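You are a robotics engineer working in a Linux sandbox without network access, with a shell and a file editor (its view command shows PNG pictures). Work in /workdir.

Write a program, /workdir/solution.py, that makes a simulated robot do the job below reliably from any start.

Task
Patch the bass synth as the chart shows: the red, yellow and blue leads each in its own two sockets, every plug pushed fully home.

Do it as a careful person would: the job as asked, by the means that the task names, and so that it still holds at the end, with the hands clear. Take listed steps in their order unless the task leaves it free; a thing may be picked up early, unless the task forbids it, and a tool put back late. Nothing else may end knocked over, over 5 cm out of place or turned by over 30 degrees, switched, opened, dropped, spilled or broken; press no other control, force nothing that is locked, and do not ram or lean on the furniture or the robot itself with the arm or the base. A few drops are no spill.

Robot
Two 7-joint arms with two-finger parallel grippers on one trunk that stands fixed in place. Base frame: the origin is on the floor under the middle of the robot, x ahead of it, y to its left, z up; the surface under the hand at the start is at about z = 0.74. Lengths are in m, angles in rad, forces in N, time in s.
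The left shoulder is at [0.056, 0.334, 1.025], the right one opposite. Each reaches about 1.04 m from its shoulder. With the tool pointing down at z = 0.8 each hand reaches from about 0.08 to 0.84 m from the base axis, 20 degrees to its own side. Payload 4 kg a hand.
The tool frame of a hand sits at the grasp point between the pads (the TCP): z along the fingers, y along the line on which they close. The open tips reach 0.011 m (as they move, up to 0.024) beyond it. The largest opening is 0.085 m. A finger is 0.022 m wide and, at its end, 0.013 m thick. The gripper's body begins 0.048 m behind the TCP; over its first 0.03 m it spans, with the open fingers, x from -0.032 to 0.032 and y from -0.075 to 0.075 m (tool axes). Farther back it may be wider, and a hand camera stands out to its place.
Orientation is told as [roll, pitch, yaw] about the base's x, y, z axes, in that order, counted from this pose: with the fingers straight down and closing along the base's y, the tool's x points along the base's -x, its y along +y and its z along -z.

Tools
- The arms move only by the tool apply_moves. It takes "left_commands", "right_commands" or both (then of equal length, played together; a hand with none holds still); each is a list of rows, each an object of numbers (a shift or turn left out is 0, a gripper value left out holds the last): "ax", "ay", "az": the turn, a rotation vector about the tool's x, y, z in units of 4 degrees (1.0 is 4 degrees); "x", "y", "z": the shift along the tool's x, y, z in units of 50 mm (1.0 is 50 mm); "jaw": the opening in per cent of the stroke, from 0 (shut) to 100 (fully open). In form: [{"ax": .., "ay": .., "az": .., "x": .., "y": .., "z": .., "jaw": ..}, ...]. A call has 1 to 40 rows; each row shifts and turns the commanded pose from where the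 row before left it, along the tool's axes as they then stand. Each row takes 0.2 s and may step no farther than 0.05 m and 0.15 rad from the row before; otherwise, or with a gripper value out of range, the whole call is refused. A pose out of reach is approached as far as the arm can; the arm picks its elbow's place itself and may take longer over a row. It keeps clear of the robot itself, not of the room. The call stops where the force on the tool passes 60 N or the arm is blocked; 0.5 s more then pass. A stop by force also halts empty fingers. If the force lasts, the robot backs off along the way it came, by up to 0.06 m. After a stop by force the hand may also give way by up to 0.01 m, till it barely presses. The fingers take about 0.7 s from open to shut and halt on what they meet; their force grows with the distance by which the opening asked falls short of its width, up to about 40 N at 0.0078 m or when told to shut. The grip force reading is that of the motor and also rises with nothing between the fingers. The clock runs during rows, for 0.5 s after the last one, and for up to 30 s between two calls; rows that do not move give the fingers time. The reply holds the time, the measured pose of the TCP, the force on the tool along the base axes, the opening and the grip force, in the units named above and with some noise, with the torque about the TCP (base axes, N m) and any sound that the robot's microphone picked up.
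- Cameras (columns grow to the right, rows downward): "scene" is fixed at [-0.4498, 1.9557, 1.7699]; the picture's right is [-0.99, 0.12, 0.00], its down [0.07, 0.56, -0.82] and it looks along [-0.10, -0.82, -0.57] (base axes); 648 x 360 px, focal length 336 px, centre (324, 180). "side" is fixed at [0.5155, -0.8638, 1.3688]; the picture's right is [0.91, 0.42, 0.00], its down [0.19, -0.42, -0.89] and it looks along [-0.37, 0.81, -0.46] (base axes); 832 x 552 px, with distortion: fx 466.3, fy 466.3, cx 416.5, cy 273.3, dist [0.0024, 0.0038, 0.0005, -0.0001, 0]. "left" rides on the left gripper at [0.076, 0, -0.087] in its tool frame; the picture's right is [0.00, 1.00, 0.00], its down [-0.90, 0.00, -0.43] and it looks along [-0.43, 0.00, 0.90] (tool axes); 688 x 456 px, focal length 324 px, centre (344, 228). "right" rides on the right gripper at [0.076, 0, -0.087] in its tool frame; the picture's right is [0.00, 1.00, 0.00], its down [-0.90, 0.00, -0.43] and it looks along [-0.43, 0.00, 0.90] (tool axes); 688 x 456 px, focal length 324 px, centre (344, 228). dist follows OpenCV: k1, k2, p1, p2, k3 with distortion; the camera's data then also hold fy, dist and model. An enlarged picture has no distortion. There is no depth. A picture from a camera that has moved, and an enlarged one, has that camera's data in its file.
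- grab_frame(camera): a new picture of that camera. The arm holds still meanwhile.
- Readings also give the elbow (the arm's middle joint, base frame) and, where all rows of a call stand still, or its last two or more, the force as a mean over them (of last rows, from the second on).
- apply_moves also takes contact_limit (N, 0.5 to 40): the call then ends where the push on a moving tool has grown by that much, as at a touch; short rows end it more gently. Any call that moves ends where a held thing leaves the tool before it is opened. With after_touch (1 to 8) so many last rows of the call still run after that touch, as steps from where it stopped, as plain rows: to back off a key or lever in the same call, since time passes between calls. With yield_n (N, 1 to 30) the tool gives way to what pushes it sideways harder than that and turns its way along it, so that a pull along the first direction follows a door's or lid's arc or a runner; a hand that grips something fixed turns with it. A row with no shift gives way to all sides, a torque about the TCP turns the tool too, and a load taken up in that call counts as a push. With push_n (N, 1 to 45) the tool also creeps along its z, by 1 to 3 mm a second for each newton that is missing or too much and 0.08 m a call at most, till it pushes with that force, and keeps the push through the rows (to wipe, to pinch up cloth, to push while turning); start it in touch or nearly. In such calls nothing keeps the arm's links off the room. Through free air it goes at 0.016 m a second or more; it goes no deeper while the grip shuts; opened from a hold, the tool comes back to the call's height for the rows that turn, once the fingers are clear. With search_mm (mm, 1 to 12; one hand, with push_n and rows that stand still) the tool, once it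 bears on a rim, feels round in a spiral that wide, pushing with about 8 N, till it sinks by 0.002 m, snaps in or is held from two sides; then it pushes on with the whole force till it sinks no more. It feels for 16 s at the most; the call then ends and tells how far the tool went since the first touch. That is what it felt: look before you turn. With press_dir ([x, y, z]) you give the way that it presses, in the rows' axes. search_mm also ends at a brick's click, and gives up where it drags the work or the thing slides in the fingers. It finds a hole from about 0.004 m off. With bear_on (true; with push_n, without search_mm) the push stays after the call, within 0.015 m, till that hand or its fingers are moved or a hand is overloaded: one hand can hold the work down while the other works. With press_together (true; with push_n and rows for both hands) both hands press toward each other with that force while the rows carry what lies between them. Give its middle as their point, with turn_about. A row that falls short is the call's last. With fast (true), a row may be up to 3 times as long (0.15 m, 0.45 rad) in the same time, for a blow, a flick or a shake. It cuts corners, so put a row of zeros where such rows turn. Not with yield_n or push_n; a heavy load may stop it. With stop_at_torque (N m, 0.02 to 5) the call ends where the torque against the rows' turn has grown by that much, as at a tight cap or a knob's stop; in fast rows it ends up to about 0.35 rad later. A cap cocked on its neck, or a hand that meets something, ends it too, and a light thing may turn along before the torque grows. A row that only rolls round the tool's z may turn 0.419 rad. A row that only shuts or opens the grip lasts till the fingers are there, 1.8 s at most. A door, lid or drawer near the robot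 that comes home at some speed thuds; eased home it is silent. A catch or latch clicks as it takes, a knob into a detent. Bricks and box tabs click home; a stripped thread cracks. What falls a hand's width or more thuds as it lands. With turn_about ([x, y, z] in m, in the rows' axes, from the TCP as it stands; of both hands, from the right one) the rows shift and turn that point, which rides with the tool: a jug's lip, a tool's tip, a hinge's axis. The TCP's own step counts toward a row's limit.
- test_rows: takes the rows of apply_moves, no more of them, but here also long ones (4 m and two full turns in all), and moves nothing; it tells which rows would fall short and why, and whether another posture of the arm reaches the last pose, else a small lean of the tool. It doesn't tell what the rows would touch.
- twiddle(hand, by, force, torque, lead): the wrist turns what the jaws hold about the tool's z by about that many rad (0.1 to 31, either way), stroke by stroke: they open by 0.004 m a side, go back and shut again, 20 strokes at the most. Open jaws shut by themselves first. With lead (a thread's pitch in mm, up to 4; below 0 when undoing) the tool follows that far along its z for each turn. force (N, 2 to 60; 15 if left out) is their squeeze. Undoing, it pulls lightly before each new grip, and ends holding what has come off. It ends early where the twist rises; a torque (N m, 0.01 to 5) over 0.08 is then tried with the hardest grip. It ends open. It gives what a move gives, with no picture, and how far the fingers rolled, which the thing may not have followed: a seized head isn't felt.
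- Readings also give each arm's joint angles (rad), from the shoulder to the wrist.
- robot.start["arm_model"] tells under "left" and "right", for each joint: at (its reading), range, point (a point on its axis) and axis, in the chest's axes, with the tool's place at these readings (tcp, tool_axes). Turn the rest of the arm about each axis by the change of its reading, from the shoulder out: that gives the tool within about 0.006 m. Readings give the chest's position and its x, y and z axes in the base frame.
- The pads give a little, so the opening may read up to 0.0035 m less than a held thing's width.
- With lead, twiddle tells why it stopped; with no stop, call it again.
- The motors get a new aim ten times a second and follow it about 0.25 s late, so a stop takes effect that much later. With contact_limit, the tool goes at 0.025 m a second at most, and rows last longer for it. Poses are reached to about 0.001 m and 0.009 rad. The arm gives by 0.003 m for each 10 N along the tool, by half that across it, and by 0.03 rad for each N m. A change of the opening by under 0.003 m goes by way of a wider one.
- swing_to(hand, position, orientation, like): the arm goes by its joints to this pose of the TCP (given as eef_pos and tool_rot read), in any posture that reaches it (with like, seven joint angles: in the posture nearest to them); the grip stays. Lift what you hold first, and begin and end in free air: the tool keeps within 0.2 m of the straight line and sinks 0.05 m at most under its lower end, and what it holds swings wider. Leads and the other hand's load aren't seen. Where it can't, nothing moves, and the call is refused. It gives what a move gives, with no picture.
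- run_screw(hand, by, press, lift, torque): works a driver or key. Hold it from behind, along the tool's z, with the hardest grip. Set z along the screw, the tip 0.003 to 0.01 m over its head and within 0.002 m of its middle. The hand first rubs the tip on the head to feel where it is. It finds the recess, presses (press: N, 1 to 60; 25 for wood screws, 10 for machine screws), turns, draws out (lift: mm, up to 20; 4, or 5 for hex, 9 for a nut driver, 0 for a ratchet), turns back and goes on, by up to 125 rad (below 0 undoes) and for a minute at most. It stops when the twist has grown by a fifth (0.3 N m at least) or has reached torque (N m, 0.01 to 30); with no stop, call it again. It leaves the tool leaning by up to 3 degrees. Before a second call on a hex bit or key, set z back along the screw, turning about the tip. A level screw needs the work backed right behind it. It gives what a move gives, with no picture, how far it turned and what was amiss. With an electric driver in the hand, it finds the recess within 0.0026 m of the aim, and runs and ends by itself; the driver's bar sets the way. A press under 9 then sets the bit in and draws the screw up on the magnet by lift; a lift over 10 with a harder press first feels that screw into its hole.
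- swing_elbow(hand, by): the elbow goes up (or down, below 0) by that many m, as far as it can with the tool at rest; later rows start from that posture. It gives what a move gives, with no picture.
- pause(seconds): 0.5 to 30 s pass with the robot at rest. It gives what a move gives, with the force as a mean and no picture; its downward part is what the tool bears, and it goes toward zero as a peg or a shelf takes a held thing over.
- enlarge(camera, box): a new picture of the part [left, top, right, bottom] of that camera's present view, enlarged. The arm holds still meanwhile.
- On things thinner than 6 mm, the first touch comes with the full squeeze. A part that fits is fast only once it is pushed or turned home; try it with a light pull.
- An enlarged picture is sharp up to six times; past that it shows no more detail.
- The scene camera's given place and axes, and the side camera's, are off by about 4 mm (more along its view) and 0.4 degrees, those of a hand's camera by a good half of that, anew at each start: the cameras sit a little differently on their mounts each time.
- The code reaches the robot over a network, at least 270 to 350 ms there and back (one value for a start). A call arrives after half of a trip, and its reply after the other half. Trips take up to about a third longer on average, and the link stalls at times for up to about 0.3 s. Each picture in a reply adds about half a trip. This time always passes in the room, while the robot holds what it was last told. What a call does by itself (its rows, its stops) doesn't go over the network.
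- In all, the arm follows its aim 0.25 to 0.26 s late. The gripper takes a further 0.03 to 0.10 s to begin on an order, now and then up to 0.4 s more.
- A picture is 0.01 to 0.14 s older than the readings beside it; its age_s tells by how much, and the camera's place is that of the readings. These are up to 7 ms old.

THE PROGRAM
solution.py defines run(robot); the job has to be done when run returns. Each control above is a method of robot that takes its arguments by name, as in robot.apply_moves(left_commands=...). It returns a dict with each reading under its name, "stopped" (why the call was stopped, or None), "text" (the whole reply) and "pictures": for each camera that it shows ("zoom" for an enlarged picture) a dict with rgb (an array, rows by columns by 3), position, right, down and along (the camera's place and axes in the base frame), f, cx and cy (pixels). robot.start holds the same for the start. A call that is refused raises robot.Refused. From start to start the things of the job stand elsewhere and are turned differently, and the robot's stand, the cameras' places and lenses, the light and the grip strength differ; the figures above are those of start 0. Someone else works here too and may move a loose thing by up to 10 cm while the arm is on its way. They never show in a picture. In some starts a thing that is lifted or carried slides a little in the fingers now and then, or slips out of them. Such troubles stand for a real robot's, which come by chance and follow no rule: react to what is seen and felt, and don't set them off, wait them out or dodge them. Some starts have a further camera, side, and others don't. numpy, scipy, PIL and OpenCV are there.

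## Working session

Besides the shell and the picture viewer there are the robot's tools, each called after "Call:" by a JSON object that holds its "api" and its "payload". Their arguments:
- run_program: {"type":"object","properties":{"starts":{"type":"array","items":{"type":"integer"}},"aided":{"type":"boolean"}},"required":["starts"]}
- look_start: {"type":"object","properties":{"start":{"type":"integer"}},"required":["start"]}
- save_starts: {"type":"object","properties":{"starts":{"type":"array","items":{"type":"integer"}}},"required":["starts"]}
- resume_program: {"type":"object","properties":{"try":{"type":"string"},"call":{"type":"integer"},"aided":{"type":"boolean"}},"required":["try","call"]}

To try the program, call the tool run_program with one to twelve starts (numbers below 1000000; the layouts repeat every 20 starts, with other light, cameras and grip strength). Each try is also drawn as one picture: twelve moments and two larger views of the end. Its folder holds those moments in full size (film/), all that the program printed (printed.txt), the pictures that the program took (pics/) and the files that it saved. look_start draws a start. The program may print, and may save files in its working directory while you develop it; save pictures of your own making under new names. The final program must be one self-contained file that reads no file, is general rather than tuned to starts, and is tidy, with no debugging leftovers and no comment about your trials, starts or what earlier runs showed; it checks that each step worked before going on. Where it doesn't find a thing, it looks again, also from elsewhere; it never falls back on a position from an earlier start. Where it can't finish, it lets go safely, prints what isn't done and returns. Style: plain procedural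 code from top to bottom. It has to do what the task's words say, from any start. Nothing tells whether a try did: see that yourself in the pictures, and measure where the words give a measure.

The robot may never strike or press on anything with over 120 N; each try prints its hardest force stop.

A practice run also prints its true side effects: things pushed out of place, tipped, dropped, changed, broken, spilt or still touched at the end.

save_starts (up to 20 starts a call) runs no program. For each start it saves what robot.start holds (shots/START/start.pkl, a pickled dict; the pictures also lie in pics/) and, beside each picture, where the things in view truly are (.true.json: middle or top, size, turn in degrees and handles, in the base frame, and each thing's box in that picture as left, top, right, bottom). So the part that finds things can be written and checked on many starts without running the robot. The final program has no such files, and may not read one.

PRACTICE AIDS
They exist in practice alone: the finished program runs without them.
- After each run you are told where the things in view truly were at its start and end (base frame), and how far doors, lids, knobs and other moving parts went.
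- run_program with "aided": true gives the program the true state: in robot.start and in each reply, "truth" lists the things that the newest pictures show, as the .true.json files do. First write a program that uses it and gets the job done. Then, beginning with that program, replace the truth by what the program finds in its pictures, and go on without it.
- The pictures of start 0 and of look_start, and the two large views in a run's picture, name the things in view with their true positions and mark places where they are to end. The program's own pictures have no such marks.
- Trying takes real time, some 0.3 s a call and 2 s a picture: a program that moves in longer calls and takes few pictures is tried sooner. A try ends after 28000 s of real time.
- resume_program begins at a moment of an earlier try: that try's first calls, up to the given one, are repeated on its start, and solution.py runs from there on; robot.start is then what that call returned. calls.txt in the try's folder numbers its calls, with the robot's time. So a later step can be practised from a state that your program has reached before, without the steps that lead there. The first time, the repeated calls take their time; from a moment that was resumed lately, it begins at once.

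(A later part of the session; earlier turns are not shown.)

```bash
cd /workdir && wc -l dev/core.py && sed -n 1,420p dev/core.py
```

```text
1280 dev/core.py
"""Patches the bass synth as its chart shows.

One hand lifts a lead by a plug, the other hand takes the plug that then hangs down, and each
pushes its plug home. A pose is (position, axes); a plug is the array [grip point, direction of
the tip]; the synth is [x, y, z, yaw] at the top of its nuts. Units are m, rad and N.
"""
import itertools
from types import SimpleNamespace

import cv2
import numpy as np
from scipy.ndimage import map_coordinates
from scipy.optimize import least_squares
from scipy.spatial.transform import Rotation as Rot

UP = np.array([0.0, 0.0, 1.0])
TABLE = 0.74
COLOURS = ('red', 'yellow', 'blue')
SIDE = {'left': 1.0, 'right': -1.0}
OTHER = {'left': 'right', 'right': 'left'}

# The synth: its sockets row by row from the back, in its own axes (x to the right, y to the back).
NAMES = 'PITCH GATE CLOCK NOISE RAMP SQUARE SUB WOBBLE FILTER CUTOFF LEVEL OUT'.split()
GRID = np.array([[0.041 * column, 0.045 - 0.046 * row] for row in range(3) for column in range(4)])
KNOBS = np.array([[x, y] for x in (-0.065, -0.127) for y in (-0.039, 0.023)])
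CASE = np.array([0.172, 0.078])
NUT_TOP = TABLE + 0.058

# The plug: its barrel's radius, and the distances of shank end, barrel and grip point from the tip.
RADIUS = 0.00645
SHANK, FRONT, MIDDLE, REAR = 0.030, 0.034, 0.052, 0.064

# Points on its edges: distance from the tip, radius, their angle round the axis as shares of the angles
# of the flank and of the shoulder, and whether the colour (0) or the light (1) falls off there.
EDGES = np.array([(place, RADIUS, 1, 0, 0) for place in np.linspace(0.036, 0.062, 6)]
                 + [(FRONT, RADIUS, share, 0, 0) for share in (0.08, 0.24, 0.40, 0.56)]
                 + [(REAR, RADIUS, 1 - share, share, 0) for share in (0.4, 0.7, 1.0)]
                 + [(REAR, RADIUS, share, 0, 1) for share in (0.08, 0.24, 0.40, 0.56)]
                 + [(0.070, 0.0041, 1, 0, 0), (0.0735, 0.0036, 1, 0, 0), (0.077, 0.0032, 1, 0, 0)])
BLEED = 0.17  # Blur carries a colour this share of a pixel beyond its edge.
EDGE_PLACE, EDGE_RADIUS, EDGE_FLANK, EDGE_SHOULDER, EDGE_LAYER = np.vstack([EDGES, EDGES * [1, 1, -1, -1, 1]]).T

# The hand: it holds a plug slantwise, so that its camera sees the tip between the fingers.
TOOL_DOWN = np.diag([-1.0, 1.0, -1.0])
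GRIP_ANGLE = np.radians(57)
GRIP_DEPTH = 0.019
OPEN = 28
WRIST = 0.31
ELBOW_OUT = [-0.9, 1.0, -1.5, 1.7, 1.0, 0.5, 0.3]
HAND_BOXES = np.array([
    [[-0.011, -0.026, -0.012], [0.011, 0.026, 0.024]],
    [[-0.016, -0.045, -0.048], [0.016, 0.045, -0.012]],
    [[-0.014, -0.076, -0.092], [0.014, 0.076, -0.042]],
    [[-0.038, -0.038, -0.300], [0.038, 0.038, -0.048]],
    [[-0.056, -0.020, -0.117], [0.000, 0.020, -0.078]],
    [[0.000, -0.025, -0.122], [0.097, 0.025, -0.082]],
    [[0.000, -0.046, -0.165], [0.076, 0.046, -0.140]]])


class Setback(Exception):
    """A step did not work out."""


def unit(v):
    return v / np.maximum(np.linalg.norm(v, axis=-1, keepdims=True), 1e-9)


def angle_between(a, b):
    return np.linalg.norm(Rot.from_matrix(a.T @ b).as_rotvec())


# ---------------------------------------------------------------- pictures

def make_view(picture, mount=np.zeros(6), grey=np.ones(3)):
    """A picture with its camera's pose, corrected by the error of the camera's mount."""
    axes = Rot.from_matrix(np.column_stack([picture['right'], picture['down'], picture['along']])).as_matrix()
    return dict(rgb=np.asarray(picture['rgb']), eye=np.asarray(picture['position']) + axes @ mount[:3],
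                axes=axes @ Rot.from_rotvec(mount[3:]).as_matrix(), f=picture['f'],
                centre=np.array([picture['cx'], picture['cy']]) - 0.5, grey=grey, picture=picture)


def project(view, points):
    local = (np.asarray(points) - view['eye']) @ view['axes']
    return local[..., :2] / np.maximum(local[..., 2:], 1e-3) * view['f'] + view['centre']


def rays(view, pixels):
    flat = (np.asarray(pixels, float) - view['centre']) / view['f']
    return np.concatenate([flat, np.ones_like(flat[..., :1])], -1) @ view['axes'].T


def on_plane(view, pixels, height):
    ray = rays(view, pixels)
    return view['eye'] + ray * (height - view['eye'][2]) / np.minimum(ray[..., 2:], -1e-3)


def sample(image, view, points, border=0):
    uv = project(view, points).astype(np.float32)
    return cv2.remap(image, uv[..., 0], uv[..., 1], cv2.INTER_LINEAR, borderMode=cv2.BORDER_CONSTANT, borderValue=border)


def table_grey(view):
    """The camera's colour cast, taken from the grey table."""
    x, y = np.meshgrid(np.arange(0.25, 0.45, 0.004), np.arange(-0.3, 0.35, 0.004))
    seen = sample(view['rgb'], view, np.dstack([x, y, np.full_like(x, TABLE)])).reshape(-1, 3).astype(float)
    seen = seen[(seen.min(1) > 50) & (seen.max(1) < 250) & (seen.min(1) > 0.55 * seen.max(1))]
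    return np.median(seen / seen.mean(1, keepdims=True), 0) if len(seen) > 100 else np.ones(3)


def tint(view, colour):
    """How strongly each pixel has this colour: 0 for grey, about 2 for a lead."""
    smooth = cv2.GaussianBlur(view['rgb'].astype(np.float32), (0, 0), 0.8) / view['grey'].astype(np.float32)
    level = cv2.dilate(smooth.max(2), np.ones((3, 3), np.uint8)) + 20
    r, g, b = cv2.split(smooth)
    excess = {'red': (r - np.maximum(g, b)) / 0.30, 'yellow': (np.minimum(r, g) - b) / 0.25,
              'blue': np.minimum(b - r, 1.6 * (b - g)) / 0.29}[colour]
    return np.clip(excess / level, -0.1, 2.2)


# ---------------------------------------------------------------- finding the synth

def synth_axes(synth):
    c, s = np.cos(synth[3]), np.sin(synth[3])
    return np.array([[s, c, 0], [-c, s, 0], [0, 0, 1.0]])


def on_synth(synth, xy):
    return synth[:3] + np.asarray(xy) @ synth_axes(synth)[:, :2].T


def hexagon(x, y):
    return np.maximum(np.abs(x), np.abs(x) * 0.5 + np.abs(y) * 0.866)


def brightness(view):
    return np.sqrt(view['rgb'].min(2).astype(np.float32) + 10)


def spot_synth(view):
    """Where the pattern of nuts and labels matches best: (score, synth)."""
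    step = 0.002
    x, y = np.meshgrid(np.arange(-0.048, 0.1601, step), np.arange(-0.076, 0.0761, step))
    model = np.zeros(x.shape, np.float32)
    for gx, gy in GRID:
        model[(hexagon(x - gx, y - gy) < 0.007) & (np.hypot(x - gx, y - gy) > 0.003)] = 1
        model[(np.abs(x - gx) < 0.012) & (np.abs(y - gy - 0.0135) < 0.003)] = 0.5
    model = cv2.GaussianBlur(model, (0, 0), 0.7)
    light = cv2.GaussianBlur(brightness(view), (0, 0), max(0.5, view['f'] * step))
    u, v = np.meshgrid(np.arange(-0.44, 0.50, step), np.arange(-0.3, 0.3, step))
    found = []
    for yaw in np.radians(np.arange(-36, 37, 3)):
        guess = np.array([0.57, 0.0, NUT_TOP, yaw])
        flat = sample(light, view, on_synth(guess, np.dstack([u, v])), float(light.mean()))
        _, score, _, (i, j) = cv2.minMaxLoc(cv2.matchTemplate(flat, model, cv2.TM_CCOEFF_NORMED))
        found.append((score, np.append(on_synth(guess, [u[j, i] - x[0, 0], v[j, i] - y[0, 0]]), yaw)))
    return max(found, key=lambda match: match[0])


def spot_nuts(view, synth, taken=()):
    """The free sockets' nuts near where they are expected: (their numbers, their pixels)."""
    step, reach = 0.00025, 28
    x, y = np.meshgrid(*[np.arange(-38, 39) * step] * 2)
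    model = np.clip((0.0069 - hexagon(x, y)) / 0.0008 + 0.5, 0, 1).astype(np.float32)
    mask = ((np.hypot(x, y) > 0.0046) & (hexagon(x, y) < 0.0092) & (y < 0.009)).astype(np.float32)
    around = np.dstack(np.meshgrid(*[np.arange(-38 - reach, 39 + reach) * step] * 2))
    light = brightness(view)
    sockets, pixels = [], []
    for socket, place in enumerate(GRID):
        patch = sample(light, view, on_synth(synth, place + around))
        if socket in taken or patch[reach:-reach, reach:-reach].min() == 0:
            continue
        score = np.nan_to_num(cv2.matchTemplate(patch, model, cv2.TM_CCOEFF_NORMED, mask=mask), posinf=0, neginf=0)
        _, top, _, (i, j) = cv2.minMaxLoc(score)
        if top > 0.86 and 0 < min(i, j) and max(i, j) < 2 * reach:
            beside = ((score[j, i - 1], score[j, i + 1]), (score[j - 1, i], score[j + 1, i]))
            shift = [0.5 * (a - b) / min(a + b - 2 * top, -1e-9) for a, b in beside]
            sockets.append(socket)
            pixels.append(project(view, on_synth(synth, place + (np.array([i, j]) - reach + shift) * step)))
    return sockets, np.array(pixels)


def nut_errors(view, synth, nuts):
    """How far, in mm, the nuts seen lie from those of this synth."""
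    return 1000 * (on_plane(view, nuts[1], synth[2]) - on_synth(synth, GRID[nuts[0]]))[:, :2].ravel()


def fit_synth(view, synth, taken=(), least=4):
    """The synth's pose by the nuts in this view, or None if they do not bear it out."""
    nuts = spot_nuts(view, synth, taken)
    if len(nuts[0]) < least:
        return None
    fit = least_squares(lambda v: np.append(nut_errors(view, v, nuts), [150, 15] * (v - synth)[2:]), synth,
                        loss='soft_l1', f_scale=0.2)
    return fit.x if np.sum(np.hypot(fit.fun[:-2:2], fit.fun[1:-2:2]) < 0.8) >= least else None


def search_synth(view, taken=()):
    score, synth = spot_synth(view)
    return fit_synth(view, synth, taken, 4 if taken else 5) if score > 0.25 else None


# ---------------------------------------------------------------- finding plugs

def tinted(view, colour, distance):
    """The view made ready for finding plugs of a colour at about this distance."""
    shine = 2 * np.log(cv2.GaussianBlur(view['rgb'].max(2).astype(np.float32), (0, 0), 0.8) + 20)
    return dict(view, layers=np.array([tint(view, colour), shine]), pixel=distance / view['f'])


def outline(plug, eye):
    """The edges of the coloured part of a plug (or of many) as seen from eye: points, outward normals, which show."""
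    middle, axis = plug[..., None, 0, :], plug[..., None, 1, :]
    along = np.sum((eye - middle) * axis, -1) - MIDDLE
    across = eye - middle - axis * (along + MIDDLE)[..., None]
    off = np.maximum(np.linalg.norm(across, axis=-1), 0.01)
    flank = np.arccos((EDGE_RADIUS + (EDGE_PLACE > REAR) * 0.125 * (along + EDGE_PLACE)).clip(-off, off) / off)
    shoulder = np.arccos(np.clip((RADIUS + 0.667 * (along + REAR)) / off, -0.72, 0.72))
    angle = (flank * EDGE_FLANK + shoulder * EDGE_SHOULDER)[..., None]
    radial = unit(across) * np.cos(angle) + np.cross(axis, unit(across)) * np.sin(angle)
    points = middle + axis * (MIDDLE - EDGE_PLACE)[:, None] + radial * EDGE_RADIUS[:, None]
    on_ring = np.isin(EDGE_PLACE, (FRONT, REAR))[:, None]
    normals = unit(np.cross(np.where(on_ring, np.cross(axis, radial), axis), points - eye))
    away = np.where(EDGE_LAYER[:, None] == 1, radial, points - middle)
    normals *= np.sign(np.sum(normals * away, -1, keepdims=True))
    slant = off / np.maximum(np.abs(along + EDGE_PLACE), 1e-3)
    clear = (EDGE_PLACE <= REAR) | (np.hypot(EDGE_RADIUS, (EDGE_PLACE - REAR) * slant) > 1.1 * RADIUS)
    lit = (along < 0) & (slant < 0.8) & (axis[..., 2] < -0.8)
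    return points, normals, clear & (lit | (EDGE_LAYER == 0))


def fall(view, points, normals, span):
    """By how much the picture falls off from span inside these outline points to span outside them."""
    uv = project(view, [points - normals * span, points + normals * span])
    places = [np.broadcast_to(EDGE_LAYER, uv.shape[:-1]), uv[..., 1], uv[..., 0]]
    inside, outside = map_coordinates(view['layers'], places, order=1, cval=np.nan)
    return np.nan_to_num(inside - outside)


def agreement(views, plug, span=0.0005):
    """The share of a plug's outline that the views bear out, to within about span."""
    shares = []
    for view in views:
        points, normals, shown = outline(plug, view['eye'])
        edge = np.clip(fall(view, points, normals, np.hypot(span, view['pixel'])) / 0.6, -1, 1)
        shares.append(np.sum(shown * edge, -1) / np.sum(shown, -1))
    return np.mean(shares, 0)


def fit_plug(views, plug, expected=None, stiffness=np.zeros((2, 3, 3))):
    """Draws a plug's outline to the nearest edges; stiffness ties its grip point and direction to the expected ones."""
    expected = plug if expected is None else expected
    for reach in (0.003, 0.003, 0.002, 0.0015, 0.001, 0.001, 0.0007):
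        spin = np.cross(plug[1], np.eye(3))
        rows = [np.hstack([stiffness[0], np.zeros((3, 3))]), np.hstack([np.zeros((3, 3)), -stiffness[1] @ spin.T]),
                np.diag([100.0] * 3 + [3.0] * 3)]
        gaps = [stiffness[0] @ (expected[0] - plug[0]), stiffness[1] @ (expected[1] - plug[1]), np.zeros(6)]
        for view in views:
            points, normals, shown = outline(plug, view['eye'])
            steps = np.linspace(-1, 1, 31)[:, None] * np.hypot(reach, 2 * view['pixel'])
            edges = fall(view, points + normals * steps[..., None], normals, np.hypot(0.00015, view['pixel']))
            keen = np.maximum(edges * (1 - 0.5 * (steps / steps[-1]) ** 2), 1e-6)
            peak = np.maximum(keen - 0.7 * keen.max(0), 0) * (np.abs(steps - steps[keen.argmax(0), 0]) < 0.3 * steps[-1])
            gap = np.sum(peak * steps, 0) / peak.sum(0) - BLEED * view['pixel']
            weight = shown * np.minimum(keen.max(0) / 0.3, 1) / np.sqrt(0.00025 ** 2 + (0.4 * view['pixel']) ** 2 + (0.0002 / reach * gap) ** 2)
            rows.append(np.hstack([normals, np.cross(points - plug[0], normals)]) * weight[:, None])
            gaps.append(gap * weight)
        rows, gaps = np.vstack(rows), np.concatenate(gaps)
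        trust = np.ones(len(gaps))
        for _ in range(4):
            move = np.linalg.lstsq(rows * trust[:, None], gaps * trust, rcond=None)[0]
            trust[12:] = 1 / np.hypot(1, (rows @ move - gaps)[12:] / 1.5)
        plug = np.array([plug[0] + move[:3], unit(plug[1] + np.cross(move[3:], plug[1]))])
    return plug


def thick_spots(view):
    """The pixels where the colour is about as thick as a barrel."""
    expected = RADIUS / view['pixel']
    disc = cv2.getStructuringElement(cv2.MORPH_ELLIPSE, (2 * int(0.3 * expected) + 1,) * 2)
    mask = cv2.morphologyEx((view['layers'][0] > 0.9).astype(np.uint8), cv2.MORPH_CLOSE, disc)
    thickness = cv2.GaussianBlur(cv2.distanceTransform(mask, cv2.DIST_L2, 5) - 0.5, (0, 0), 0.7)
    top = cv2.dilate(thickness, np.ones((2 * int(1.6 * expected) + 1,) * 2, np.uint8))
    ridge = (thickness > 0.86 * top) & (thickness > 0.5 * expected) & (thickness < 1.7 * expected)
    return cv2.connectedComponentsWithStats(ridge.astype(np.uint8))[3][1:]


def best_turn(views, middle, directions):
    trials = np.array([[middle + axis * shift, axis] for axis in directions for shift in (-0.004, 0.001, 0.006)])
    return trials[np.argmax(agreement(views, trials, 0.002))]


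def lying_plugs(view, colour, synth):
    """The plugs of a colour that lie on the table or on the synth, as (score, plug)."""
    view = tinted(view, colour, (view['eye'][2] - TABLE) / -view['axes'][2, 2])
    turns = np.radians(np.arange(0, 360, 10))
    level = np.column_stack([np.cos(turns), np.sin(turns), 0 * turns])
    found = []
    for pixel in thick_spots(view):
        middle = on_plane(view, pixel, NUT_TOP + RADIUS)
        if np.any(np.abs((middle - synth[:3]) @ synth_axes(synth))[:2] > CASE):
            middle = on_plane(view, pixel, TABLE + RADIUS)
        if 0.15 < middle[0] < synth[0] + 0.1 and abs(middle[1] - synth[1]) < 0.48:
            plug = best_turn([view], middle, level)
            if agreement([view], plug, 0.002) > 0.55:
                plug = fit_plug([view], plug, stiffness=np.array([np.diag([0, 0, 2000.0]), np.diag([0, 0, 8.0])]))
                found.append((agreement([view], plug), plug))
    return [(score, plug) for score, plug in found if score > 0.72]


def plug_in_space(views, near, others):
    """The plug close to the point near that both views show, leaving out those at others; or None."""
    count = np.arange(300) + 0.5
    rise, turn = 1 - count / 150, count * 2.39996
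    directions = np.column_stack([np.cos(turn) * np.sqrt(1 - rise ** 2), np.sin(turn) * np.sqrt(1 - rise ** 2), rise])
    best, best_rank = None, -np.inf
    for a, b in itertools.product(*[rays(view, thick_spots(view)) for view in views]):
        s, t = np.linalg.lstsq(np.column_stack([a, -b]), views[1]['eye'] - views[0]['eye'], rcond=None)[0]
        ends = views[0]['eye'] + s * a, views[1]['eye'] + t * b
        middle = np.mean(ends, 0)
        if np.linalg.norm(ends[0] - ends[1]) > 0.012 or np.linalg.norm(middle - near) > 0.15:
            continue
        plug = fit_plug(views, best_turn(views, middle, directions))
        score = agreement(views, plug)
        rank = score - 1.5 * np.linalg.norm(plug[0] - near)
        if score > 0.66 and rank > best_rank and all(np.linalg.norm(plug[0] - p) > 0.015 for p in others):
            best, best_rank = plug, rank
    return best


# ---------------------------------------------------------------- reading the chart

def dark_dots(view):
    light = cv2.GaussianBlur(view['rgb'].max(2), (0, 0), 1.0).astype(np.float32)
    paper = cv2.morphologyEx(light, cv2.MORPH_CLOSE, np.ones((31, 31), np.uint8))
    _, _, boxes, centres = cv2.connectedComponentsWithStats((light < 0.55 * paper).astype(np.uint8))
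    width, height, area = boxes[:, 2], boxes[:, 3], boxes[:, 4]
    rounded = (np.maximum(width, height) < 1.5 * np.minimum(width, height)) & (area > 0.68 * width * height)
    return centres[rounded & (area > 35) & (area < 700)]


def read_chart(view):
    """The two sockets of each colour, by the rings round the chart's twelve dots; or None."""
    dots = dark_dots(view)
    lattice = np.array([[column, row] for row in range(3) for column in range(4)], float)
    masks = {colour: tint(view, colour) > 1 for colour in COLOURS}
    turns = np.linspace(0, 2 * np.pi, 24, endpoint=False)
    rings = lattice[:, None] + np.column_stack([0.175 * np.cos(turns), 0.155 * np.sin(turns)])
    for corner in dots:
        step = dots - corner
        rights = dots[(step[:, 0] > 100) & (np.abs(step[:, 1]) < 0.3 * step[:, 0])]
        downs = dots[(step[:, 1] > 70) & (np.abs(step[:, 0]) < 0.4 * step[:, 1])]
        for right, down in itertools.product(rights, downs):
            guess = corner + lattice @ np.array([(right - corner) / 3, (down - corner) / 2])
            gaps = np.linalg.norm(guess[:, None] - dots, axis=2)
            near = gaps.min(1) < 0.08 * np.linalg.norm(right - corner)
            if near.sum() < 11:
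                continue
            seen = dots[gaps.argmin(1)][near]
            warp = cv2.findHomography(lattice[near], seen)[0]
            if warp is None or np.abs(cv2.perspectiveTransform(lattice[near][None], warp)[0] - seen).max() > 2.5:
                continue
            u, v = np.moveaxis(cv2.perspectiveTransform(rings, warp), 2, 0)
            share = {colour: map_coordinates(masks[colour].astype(float), [v, u], order=1).mean(1) for colour in COLOURS}
            trace('chart', share)  #DEV
            chart = {colour: [int(k) for k in np.flatnonzero(share[colour] > 0.55)] for colour in COLOURS}
            if all(len(sockets) == 2 for sockets in chart.values()):
                return chart
    return None


# ---------------------------------------------------------------- moving

def pose(cell, hand):
    turn = Rot.from_euler('xyz', cell.reading[hand + '_tool_rot']).as_matrix()
    return np.array(cell.reading[hand + '_eef_pos']), turn @ TOOL_DOWN


def force(cell, hand):
    return np.array(cell.reading[hand + '_ft_force'])


def heard(cell, sound):
    return any(line.startswith('heard') and sound in line for line in cell.reading['text'].split('\n'))


def distance(start, goal, lever=0.12):
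    """How far apart two poses are, with a turn counted at this lever."""
    return max(np.linalg.norm(start[0] - goal[0]), lever * angle_between(start[1], goal[1]))


def between(start, goal, share):
    turn = Rot.from_matrix(start[1].T @ goal[1]).as_rotvec()
    return start[0] + (goal[0] - start[0]) * share, start[1] @ Rot.from_rotvec(turn * share).as_matrix()


def rows_through(poses):
    rows = []
    for (here, axes), (there, next_axes) in zip(poses, poses[1:]):
        shift = axes.T @ (there - here) / 0.05
        turn = Rot.from_matrix(axes.T @ next_axes).as_rotvec(degrees=True) / 4
        rows.append({key: float(value) for key, value in zip(('x', 'y', 'z', 'ax', 'ay', 'az'), [*shift, *turn])})
    return rows


def play(cell, rows, **options):
    """Plays the rows of one or both hands; tells whether they all ran."""
    for first in range(0, len(next(iter(rows.values()))), 40):
        commands = {hand + '_commands': hand_rows[first:first + 40] for hand, hand_rows in rows.items()}
        cell.reading = cell.robot.apply_moves(**commands, **options)
        trace_move(cell, rows)  #DEV
        if cell.reading['stopped']:
            return False
    return True


def holding(cell, hand):
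    return 0.008 < cell.reading[hand + '_opening'] < 0.0165


def glide(cell, goals, step=0.025, slack=0.005):
```

```bash
cd /workdir && sed -n 420,860p dev/core.py
```

```text
def glide(cell, goals, step=0.025, slack=0.005):
    """Takes the hands to their goal poses in straight lines, with a soft start and end."""
    for _ in range(2):
        for hand in goals:
            if cell.reading[hand + '_elbow'][2] < 1.0:
                cell.reading = cell.robot.swing_elbow(hand=hand, by=0.12)
                trace_move(cell, [hand])  #DEV
        starts = {hand: pose(cell, hand) for hand in goals}
        length = max(distance(starts[hand], goals[hand], 0.3) for hand in goals)
        shares = 0.5 - 0.5 * np.cos(np.linspace(0, np.pi, int(length / step) + 3))
        rows = {hand: rows_through([between(starts[hand], goals[hand], s) for s in shares]) for hand in goals}
        if not play(cell, rows):
            raise Setback(cell.reading['stopped'])
        if not all(holding(cell, hand) for hand in goals if hand in cell.held):
            raise Setback('a plug has slipped out of the fingers')
        ends = {hand: pose(cell, hand) for hand in goals}
        if all(distance(ends[hand], goals[hand]) < slack for hand in goals):
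            return
    raise Setback('a pose was not reached')


def rise(cell, hands, height):
    """Takes those of these hands straight up that are lower than this."""
    poses = {hand: pose(cell, hand) for hand in hands}
    goals = {hand: (np.append(position[:2], height), axes) for hand, (position, axes) in poses.items() if position[2] < height - 0.01}
    if goals:
        glide(cell, goals, 0.015)


def settle(cell, hand, goal):
    """Works off what is left between the hand and its goal pose."""
    for _ in range(4):
        if distance(pose(cell, hand), goal) > 0.0007:
            glide(cell, {hand: goal})


def shift(cell, hand, by, step=0.002, **options):
    """Shifts a hand evenly; tells whether it went all the way."""
    position, axes = pose(cell, hand)
    shares = np.linspace(0, 1, int(np.linalg.norm(by) / step) + 2)
    return play(cell, {hand: rows_through([(position + by * s, axes) for s in shares])}, **options)


def set_jaw(cell, hand, opening):
    play(cell, {hand: [{'jaw': opening}]})


def in_reach(cell, hand, poses):
    reply = cell.robot.test_rows(**{hand + '_commands': rows_through([pose(cell, hand)] + poses)})
    trace('  reach', reply['text'][:200])  #DEV
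    return 'short' not in reply['text']


def outward(hand, azimuth):
    """The level direction at this angle from the robot's side of the table toward the hand's own side."""
    return np.array([-np.cos(azimuth), SIDE[hand] * np.sin(azimuth), 0.0])


def leaning(hand, azimuth, lean):
    """Tool axes for a hand that leans outward from its fingertips, with its camera on the inner side."""
    z = -outward(hand, azimuth) * np.sin(lean) - UP * np.cos(lean)
    x = -outward(hand, azimuth) * np.cos(lean) + UP * np.sin(lean)
    return np.column_stack([x, np.cross(z, x), z])


def viewing(cell, hand, target, azimuth, tilt, distance):
    """The pose from which the hand's camera looks at target, tilted so far from straight down."""
    eye, along = cell.camera[hand]['eye'], cell.camera[hand]['axes'][:, 2]
    axes = leaning(hand, azimuth, tilt - np.arctan2(along[0], along[2]))
    return target - axes @ (eye + along * distance), axes


def home_pose(cell, hand):
    return viewing(cell, hand, np.array([0.42, 0.22 * SIDE[hand], TABLE]), np.pi / 2, np.radians(20), 0.44)


def swing_home(cell, hand):
    position, axes = home_pose(cell, hand)
    turn = Rot.from_matrix(axes @ TOOL_DOWN).as_euler('xyz')
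    cell.reading = cell.robot.swing_to(hand=hand, position=position.tolist(), orientation=turn.tolist(), like=ELBOW_OUT)
    trace_move(cell, [hand])  #DEV
    cell.posture[hand] = np.array(cell.reading[hand + '_joint angles'])


def go_home(cell, hand):
    """Takes an empty hand up and out to where it overlooks its half of the table."""
    position, axes = pose(cell, hand)
    goal = home_pose(cell, hand)
    try:
        if position[2] < 0.95:
            clear = position - 0.04 * axes[:, 2]
            glide(cell, {hand: (clear + UP * max(0.0, 0.98 - clear[2]), axes)})
        if np.linalg.norm(position - goal[0]) > 0.01:
            glide(cell, {hand: goal}, 0.03)
    except Setback:
        swing_home(cell, hand)
    if np.abs(cell.reading[hand + '_joint angles'] - cell.posture[hand]).max() > 0.45:
        swing_home(cell, hand)


def look(cell, hand, target=None, zoom=2.0):
    """A view from a hand's camera, enlarged about the target if there is one."""
    if target is None:
        picture = cell.robot.grab_frame(camera=hand)['pictures'][hand]
    else:
        position, axes = pose(cell, hand)
        size = np.array(cell.camera[hand]['rgb'].shape[1::-1])
        corner = np.clip(project(cell.camera[hand], (target - position) @ axes) - size / zoom / 2, 0, size - size / zoom)
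        box = [int(v) for v in (*corner, *(corner + size / zoom))]
        picture = cell.robot.enlarge(camera=hand, box=box)['pictures']['zoom']
    trace_picture(cell, hand, picture)  #DEV
    return make_view(picture, cell.mount[hand], cell.grey[hand])


# ---------------------------------------------------------------- choosing poses

def hole(cell, socket):
    return on_synth(cell.synth, GRID[socket])


def obstacles(cell, seated):
    """Points on the synth, its knobs, the chart behind it and the plugs in these sockets."""
    x, y = np.meshgrid(np.linspace(-CASE[0], CASE[0], 58), np.linspace(-CASE[1], CASE[1], 27))
    top = on_synth(cell.synth, np.column_stack([x.ravel(), y.ravel()]))
    rim = top[(np.abs(x).ravel() == CASE[0]) | (np.abs(y).ravel() == CASE[1])]
    turns = np.linspace(0, 2 * np.pi, 8, endpoint=False)
    circle = np.column_stack([np.cos(turns), np.sin(turns)])
    knobs = on_synth(cell.synth, (KNOBS[:, None] + 0.012 * circle).reshape(-1, 2)) + 0.016 * UP
    y, z = (v.ravel() for v in np.meshgrid(np.arange(-0.3, 0.3, 0.015), np.arange(0.06, 0.27, 0.015)))
    chart = np.column_stack([top[:, 0].max() + 0.6 * z, cell.synth[1] + y, TABLE + z])
    plugs = [on_synth(cell.synth, GRID[socket] + RADIUS * circle) + height * UP
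             for socket in seated for height in np.arange(0.008, 0.09, 0.008)]
    return np.vstack([top, rim - 0.018 * UP, rim - 0.036 * UP, knobs, chart] + plugs)


def clearance(goal, points, boxes=HAND_BOXES):
    """The least distance between the hand at this pose and the points; below 0 where they are inside it."""
    local = (points - goal[0]) @ goal[1]
    local = local[np.abs(local + [0, 0, 0.1]).max(1) < 0.2]
    gap = np.abs(local[:, None] - boxes.mean(1)) - (boxes[:, 1] - boxes[:, 0]) / 2
    return np.min(np.linalg.norm(np.maximum(gap, 0), axis=2) + np.minimum(gap.max(2), 0), initial=0.1)


def strain(hand, goal):
    """How awkward a pose is for the arm: 0 if easy, over 1 if hardly in reach."""
    wrist = goal[0] - WRIST * goal[1][:, 2]
    reach = np.linalg.norm(wrist - [0.056, 0.334 * SIDE[hand], 1.025])
    return max(0, 0.32 - reach) / 0.06 + 4 * (reach < 0.25) + max(0, reach - 0.66) / 0.06 + max(0, 0.21 - wrist[0]) / 0.06


def crowding(room):
    """The cost of so little room."""
    return 10.0 if room < 0.001 else max(0, 0.012 - room) / 0.008


def grasps(cell, hand, plug, seated, leads):
    """Ways to take hold of a plug as (cost, pose), best first; those at another angle only serve to carry it."""
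    points = obstacles(cell, seated)
    corners = np.array([list(itertools.product(*box.T)) for box in HAND_BOXES[1:]]).reshape(-1, 3)
    found = []
    for azimuth, angle in itertools.product(np.radians(np.arange(-20, 141, 10)), (57, 90, 125, -55, -90, -125)):
        level = leaning(hand, azimuth, 0)[:, 1]
        y = unit(level - plug[1] * (level @ plug[1]))
        z = plug[1] * np.cos(np.radians(angle)) + np.cross(y, plug[1]) * np.sin(np.radians(angle))
        axes = np.column_stack([np.cross(y, z), y, z])
        if y @ level < 0.9 or z[2] > -0.3:
            continue
        lowest = plug[0, 2] - 0.011 * abs(axes[2, 0]) - 0.025 * abs(axes[2, 1]) - TABLE
        depth = max(GRIP_DEPTH, 0.024 + lowest / z[2])
        goal = (plug[0] - z * depth, axes)
        if depth > 0.029 or (goal[0] + corners @ axes.T)[:, 2].min() < TABLE + 0.008:
            continue
        cost = (crowding(clearance(goal, points)) + min(1.5, crowding(clearance(goal, leads, HAND_BOXES[:1]) + 0.006))
                + strain(hand, goal) + strain(hand, (goal[0] - 0.15 * z, axes)) / 2 + 0.002 * abs(angle - 57) + (angle != 57)
                + 0.3 * (azimuth - np.pi / 2) ** 2 + 3 * (1 - y @ level) + 20 * max(0, abs(plug[0, 1] - cell.synth[1]) - 0.3))
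        found.append((cost, goal))
    return sorted((way for way in found if way[0] < 8), key=lambda way: way[0])


def upright(hand, grip, tip, azimuth):
    """The pose in which a plug, held as grip tells in the tool's axes, stands on its tip at this point."""
    axes = leaning(hand, azimuth, GRIP_ANGLE)
    axes = Rot.align_vectors([-UP], [axes @ grip[1]])[0].as_matrix() @ axes
    return tip + MIDDLE * UP - axes @ grip[0], axes


def cable_crowding(cell, goal, seated):
    """The cost of coming close to the cables that rise from the plugs in these sockets."""
    points = np.array([hole(cell, socket) + height * UP for socket in seated for height in (0.02, 0.05, 0.08, 0.11)])
    return max(0, 0.03 - clearance(goal, points.reshape(-1, 3))) / 0.02


def approaches(cell, hand, grip, socket, seated):
    """The sides from which a hand can bring its plug home in a socket as (cost, azimuth), best first."""
    points = obstacles(cell, seated)
    points = points[(points[:, 2] > cell.synth[2] + 0.005) & (np.linalg.norm(points - hole(cell, socket), axis=1) < 0.25)]
    found, on_the_way = [], 0
    for azimuth in np.radians(np.arange(110, -26, -5)):
        goal = upright(hand, grip, hole(cell, socket) - SHANK * UP, azimuth)
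        on_the_way = max(on_the_way, strain(hand, (goal[0] + 0.12 * UP, goal[1]))) if azimuth < np.pi / 2 else 0
        cost = (crowding(clearance(goal, points) + 0.002) + cable_crowding(cell, goal, seated)
                + strain(hand, goal) + on_the_way + 0.3 * (azimuth - np.radians(75)) ** 2)
        found.append((cost, azimuth))
    return sorted(way for way in found if way[0] < 8)


def nominal_grip():
    return np.array([[0, 0, GRIP_DEPTH], [-np.sin(GRIP_ANGLE), 0, np.cos(GRIP_ANGLE)]])


def best_turns(cell, sockets, seated):
    """Which hand serves which of a lead's sockets, and in what order: (cost, [(hand, socket), ...])."""
    options = []
    left, right = sorted(sockets, key=lambda socket: GRID[socket, 0])
    pairs = [(left, right), (right, left)] if GRID[left, 0] == GRID[right, 0] else [(left, right)]
    for pair in pairs:
        for turns in itertools.permutations(zip(SIDE, pair)):
            first = approaches(cell, turns[0][0], nominal_grip(), turns[0][1], seated)
            second = approaches(cell, turns[1][0], nominal_grip(), turns[1][1], [*seated, turns[0][1]])
            if first and second:
                options.append((first[0][0] + second[0][0] - 0.1 * first[0][1], turns))
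    return min(options, default=(30.0, None))


def lead_order(cell):
    """The order of the leads that leaves the hands most room."""
    costs = {}
    for count in range(3):
        for done in itertools.combinations(COLOURS, count):
            for colour in set(COLOURS) - set(done):
                seated = [socket for other in done for socket in cell.chart[other]]
                costs[frozenset(done), colour] = best_turns(cell, cell.chart[colour], seated)[0]
    trace('order costs', {(''.join(c[0] for c in k[0]), k[1]): round(v, 2) for k, v in costs.items()})  #DEV
    return min(itertools.permutations(COLOURS), key=lambda order: sum(costs[frozenset(order[:k]), order[k]] for k in range(3)))


# ---------------------------------------------------------------- looking round

def lookouts(cell, hand):
    """Takes an empty hand to one place after another that overlooks the table, and gives the view from each."""
    go_home(cell, hand)
    yield look(cell, hand)
    for x, y, azimuth, tilt in ((0.52, 0.02, 70, 25), (0.34, 0.10, 95, 5), (0.50, 0.36, 80, 0)):
        try:
            target = np.array([x, y * SIDE[hand], TABLE])
            glide(cell, {hand: viewing(cell, hand, target, np.radians(azimuth), np.radians(tilt), 0.44)}, slack=0.04)
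        except Setback:
            continue
        yield look(cell, hand)
    go_home(cell, hand)


def note_synth(cell, view):
    """Takes the synth's pose from a view if it has moved; tells whether the view shows it."""
    if fit_synth(view, cell.synth, cell.seated, 4) is not None:
        return True
    synth = search_synth(view, cell.seated)
    if synth is not None:
        trace('synth', synth, (synth - cell.synth) * 1000)  #DEV
        cell.synth = np.array([synth[0], synth[1], cell.synth[2], synth[3]])
    return synth is not None


def find_synth(cell):
    """Looks for the synth from where the hands are, then from elsewhere with those that are free."""
    free = [hand for hand in ('right', 'left') if hand not in cell.held]
    views = itertools.chain((look(cell, hand) for hand in ('right', 'left')), *[lookouts(cell, hand) for hand in free])
    found = any(note_synth(cell, view) for view in views)
    for hand in free:
        go_home(cell, hand)
    return found


def calibrate(cell, hand):
    """Finds how a hand's camera sits on its mount, from three views of the sockets."""
    sights = []
    for azimuth, tilt in ((88, 32), (70, -8), (35, 12)):
        target = on_synth(cell.synth, GRID.mean(0))
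        position, axes = viewing(cell, hand, target, np.radians(azimuth), np.radians(tilt), 0.27)
        glide(cell, {hand: (position - 0.03 * axes[:, 0], axes)}, slack=0.04)
        view = look(cell, hand, target)
        synth = fit_synth(view, cell.synth, least=6)
        synth = search_synth(view) if synth is None else synth
        if synth is None:
            raise Setback('the sockets are not in view')
        sights.append((view['picture'], spot_nuts(view, synth)))

    def errors(v):
        seen = [nut_errors(make_view(picture, v[:6]), v[6:], nuts) / 0.15 for picture, nuts in sights]
        return np.concatenate(seen + [v[:3] / 0.003, v[3:6] / 0.004])

    fit = least_squares(errors, np.append(np.zeros(6), synth), loss='soft_l1', x_scale=0.001)
    trace('calib', hand, fit.x[:6] * 1000, fit.x[6:] * 1000, 'rms', 0.15 * fit.fun.std(), [len(s[1][0]) for s in sights])  #DEV
    if 0.15 * fit.fun.std() > 0.5 or np.abs(fit.x[:3]).max() > 0.015:
        raise Setback('the views of the synth disagree')
    cell.mount[hand], cell.synth = fit.x[:6], fit.x[6:]


def find_chart(cell, hand):
    for azimuth, tilt, aside in ((15, 42, 0.0), (25, 38, 0.06), (10, 42, -0.07)):
        target = np.array([cell.synth[0] + 0.2, cell.synth[1] + aside, TABLE + 0.11])
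        try:
            glide(cell, {hand: viewing(cell, hand, target, np.radians(azimuth), np.radians(tilt), 0.42)}, slack=0.04)
        except Setback:
            continue
        cell.chart = read_chart(look(cell, hand, target, 1.7))
        if cell.chart:
            return
    raise Setback('the chart could not be read')


def note_leads(cell, view):
    """Remembers where on the table the view shows each colour."""
    x, y = np.meshgrid(np.arange(0.15, cell.synth[0] + 0.1, 0.002), np.arange(-0.48, 0.48, 0.002) + cell.synth[1])
    places = np.dstack([x, y, np.full_like(x, TABLE + 0.004)])
    for colour in COLOURS:
        seen = sample(tint(view, colour), view, places) > 1
        cell.leads[colour] = np.vstack([cell.leads[colour], places[seen]])


def other_leads(cell, colour):
    return np.vstack([cell.leads[other] for other in COLOURS if other != colour])


def easiest_plug(cell, colour):
    """The loose plug of a colour that is easiest to take, and the hand for it."""
    cell.leads = {name: np.zeros((0, 3)) for name in COLOURS}
    for hand in SIDE:
        go_home(cell, hand)
    plugs = []
    tours = [[look(cell, hand) for hand in SIDE]]
    for views in itertools.chain(tours, ([view] for hand in SIDE for view in lookouts(cell, hand))):
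        for view in views:
            note_synth(cell, view)
            note_leads(cell, view)
            plugs += lying_plugs(view, colour, cell.synth)
        options = [(way[0] + 4 * max(0, 0.9 - score), hand, plug) for score, plug in plugs for hand in SIDE
                   if all(np.linalg.norm(plug[0] - place) > 0.02 for place in cell.mistaken)
                   for way in grasps(cell, hand, plug, cell.seated, other_leads(cell, colour))[:1]]
        trace('plugs', colour, [(round(s, 2), p) for s, p in plugs], 'options', [(round(c, 2), h, p[0]) for c, h, p in options])  #DEV
        if options:
            return min(options, key=lambda option: option[0])[1:]
    cell.mistaken.clear()
    raise Setback(f'no {colour} plug can be reached')


# ---------------------------------------------------------------- taking hold

def in_world(cell, hand, grip):
    position, axes = pose(cell, hand)
    return np.array([position + axes @ grip[0], axes @ grip[1]])


def in_tool(cell, hand, plug):
    position, axes = pose(cell, hand)
    return np.array([plug[0] - position, plug[1]]) @ axes


def sight_plug(cell, hand, colour, guess, axes):
    """Measures a plug from two places behind the grip with these axes."""
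    points = obstacles(cell, cell.seated)
    stands = []
    for aside, up in itertools.product((-0.1, -0.05, 0, 0.05, 0.1), (0, 0.06)):
        goal = (guess[0] + axes @ [up - 0.054, aside, -0.165], axes)
        stands.append((20 * aside ** 2 + 3 * up + strain(hand, goal) + crowding(clearance(goal, points) - 0.025), goal))
    pairs = [(a[0] + b[0], a[1], b[1]) for a, b in itertools.combinations(stands, 2) if distance(a[1], b[1]) > 0.075]
    views = []
    for goal in sorted(min(pairs, key=lambda pair: pair[0])[1:], key=lambda goal: distance(goal, pose(cell, hand))):
        glide(cell, {hand: goal}, slack=0.03)
        views.append(tinted(look(cell, hand, guess[0], 1.8), colour, 0.24))
    others = [in_world(cell, h, grip)[0] for h, grip in cell.held.items()]
    plug = plug_in_space(views, guess[0], others + [hole(cell, socket) + 0.02 * UP for socket in cell.seated])
    trace_fit(cell, 'sight', views, plug, guess)  #DEV
    return plug


def choose_grasp(cell, hand, colour, plug):
    for _, goal in grasps(cell, hand, plug, cell.seated, other_leads(cell, colour))[:8]:
        if in_reach(cell, hand, [(goal[0] - 0.12 * goal[1][:, 2], goal[1]), goal]):
            return goal
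    raise Setback(f'the {colour} plug is out of reach')


def close_on(cell, hand, colour, plug, goal):
    """Closes the fingers on a plug, unless a last look shows that it has moved; tells whether it is held."""
    position, axes = goal
    glide(cell, {hand: (position - 0.11 * axes[:, 2], axes)}, slack=0.02)
    glide(cell, {hand: (position - 0.04 * axes[:, 2], axes)})
    view = tinted(look(cell, hand, plug[0], 3.0), colour, 0.16)
    now = fit_plug([view], plug, stiffness=np.array([np.eye(3) / 0.002, np.eye(3) / 0.05]))
    trace_fit(cell, 'last look', [view], now, plug)  #DEV
    if agreement([view], now) < 0.55 or np.linalg.norm(now[0] - plug[0]) > 0.003:
        return False
    position = position + axes[:, 1] * ((now[0] - plug[0]) @ axes[:, 1])
    spare = 0.003 if (plug[0] - position) @ axes[:, 2] > GRIP_DEPTH + 0.001 else 0.0
    glide(cell, {hand: (position - 0.03 * axes[:, 2], axes)})
    if not (shift(cell, hand, 0.02 * axes[:, 2], 0.004, contact_limit=4)
            and shift(cell, hand, position + spare * axes[:, 2] - pose(cell, hand)[0], contact_limit=3)):
        shift(cell, hand, -0.0005 * axes[:, 2])
    trace('  short', (position - pose(cell, hand)[0]) @ axes * 1000)  #DEV
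    if (position - pose(cell, hand)[0]) @ axes[:, 2] < 0.005:
        grip = in_tool(cell, hand, now) * [1, 0, 1]
        set_jaw(cell, hand, 0)
        if holding(cell, hand):
            cell.held[hand] = np.array([grip[0], unit(grip[1])])
            return True
        set_jaw(cell, hand, OPEN)
    shift(cell, hand, -0.05 * axes[:, 2], 0.01)
    return False


def take(cell, hand, colour, guess):
    """Takes hold of the plug that is about where guess tells."""
    set_jaw(cell, hand, OPEN)
    misses = 0
    for _ in range(5):
        plug = sight_plug(cell, hand, colour, guess, choose_grasp(cell, hand, colour, guess)[1])
        if plug is None:
            misses += 1
            if misses == 2:
                break
            continue
        well_seen = np.linalg.norm(plug[0] - guess[0]) < 0.06 and plug[1] @ guess[1] > 0.8
        if well_seen and close_on(cell, hand, colour, plug, choose_grasp(cell, hand, colour, plug)):
            return
        guess = plug
    cell.mistaken.append(guess[0])
    raise Setback(f'the {colour} plug could not be taken')


def grip_angle(grip):
    return np.arctan2(-grip[1, 0], grip[1, 2])


def fit_for_socket(grip):
    """Whether a plug held like this lies well between the pads and goes home before the fingers meet the panel."""
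    finger_low = (np.array([-0.011, 0, 0.024]) - grip[0]) @ grip[1]
    return (abs(grip_angle(grip) - GRIP_ANGLE) < np.radians(8) and finger_low < MIDDLE - SHANK - 0.001
            and abs(grip[0, 0]) < 0.007 and 0.006 < grip[0, 2] < 0.028)
```

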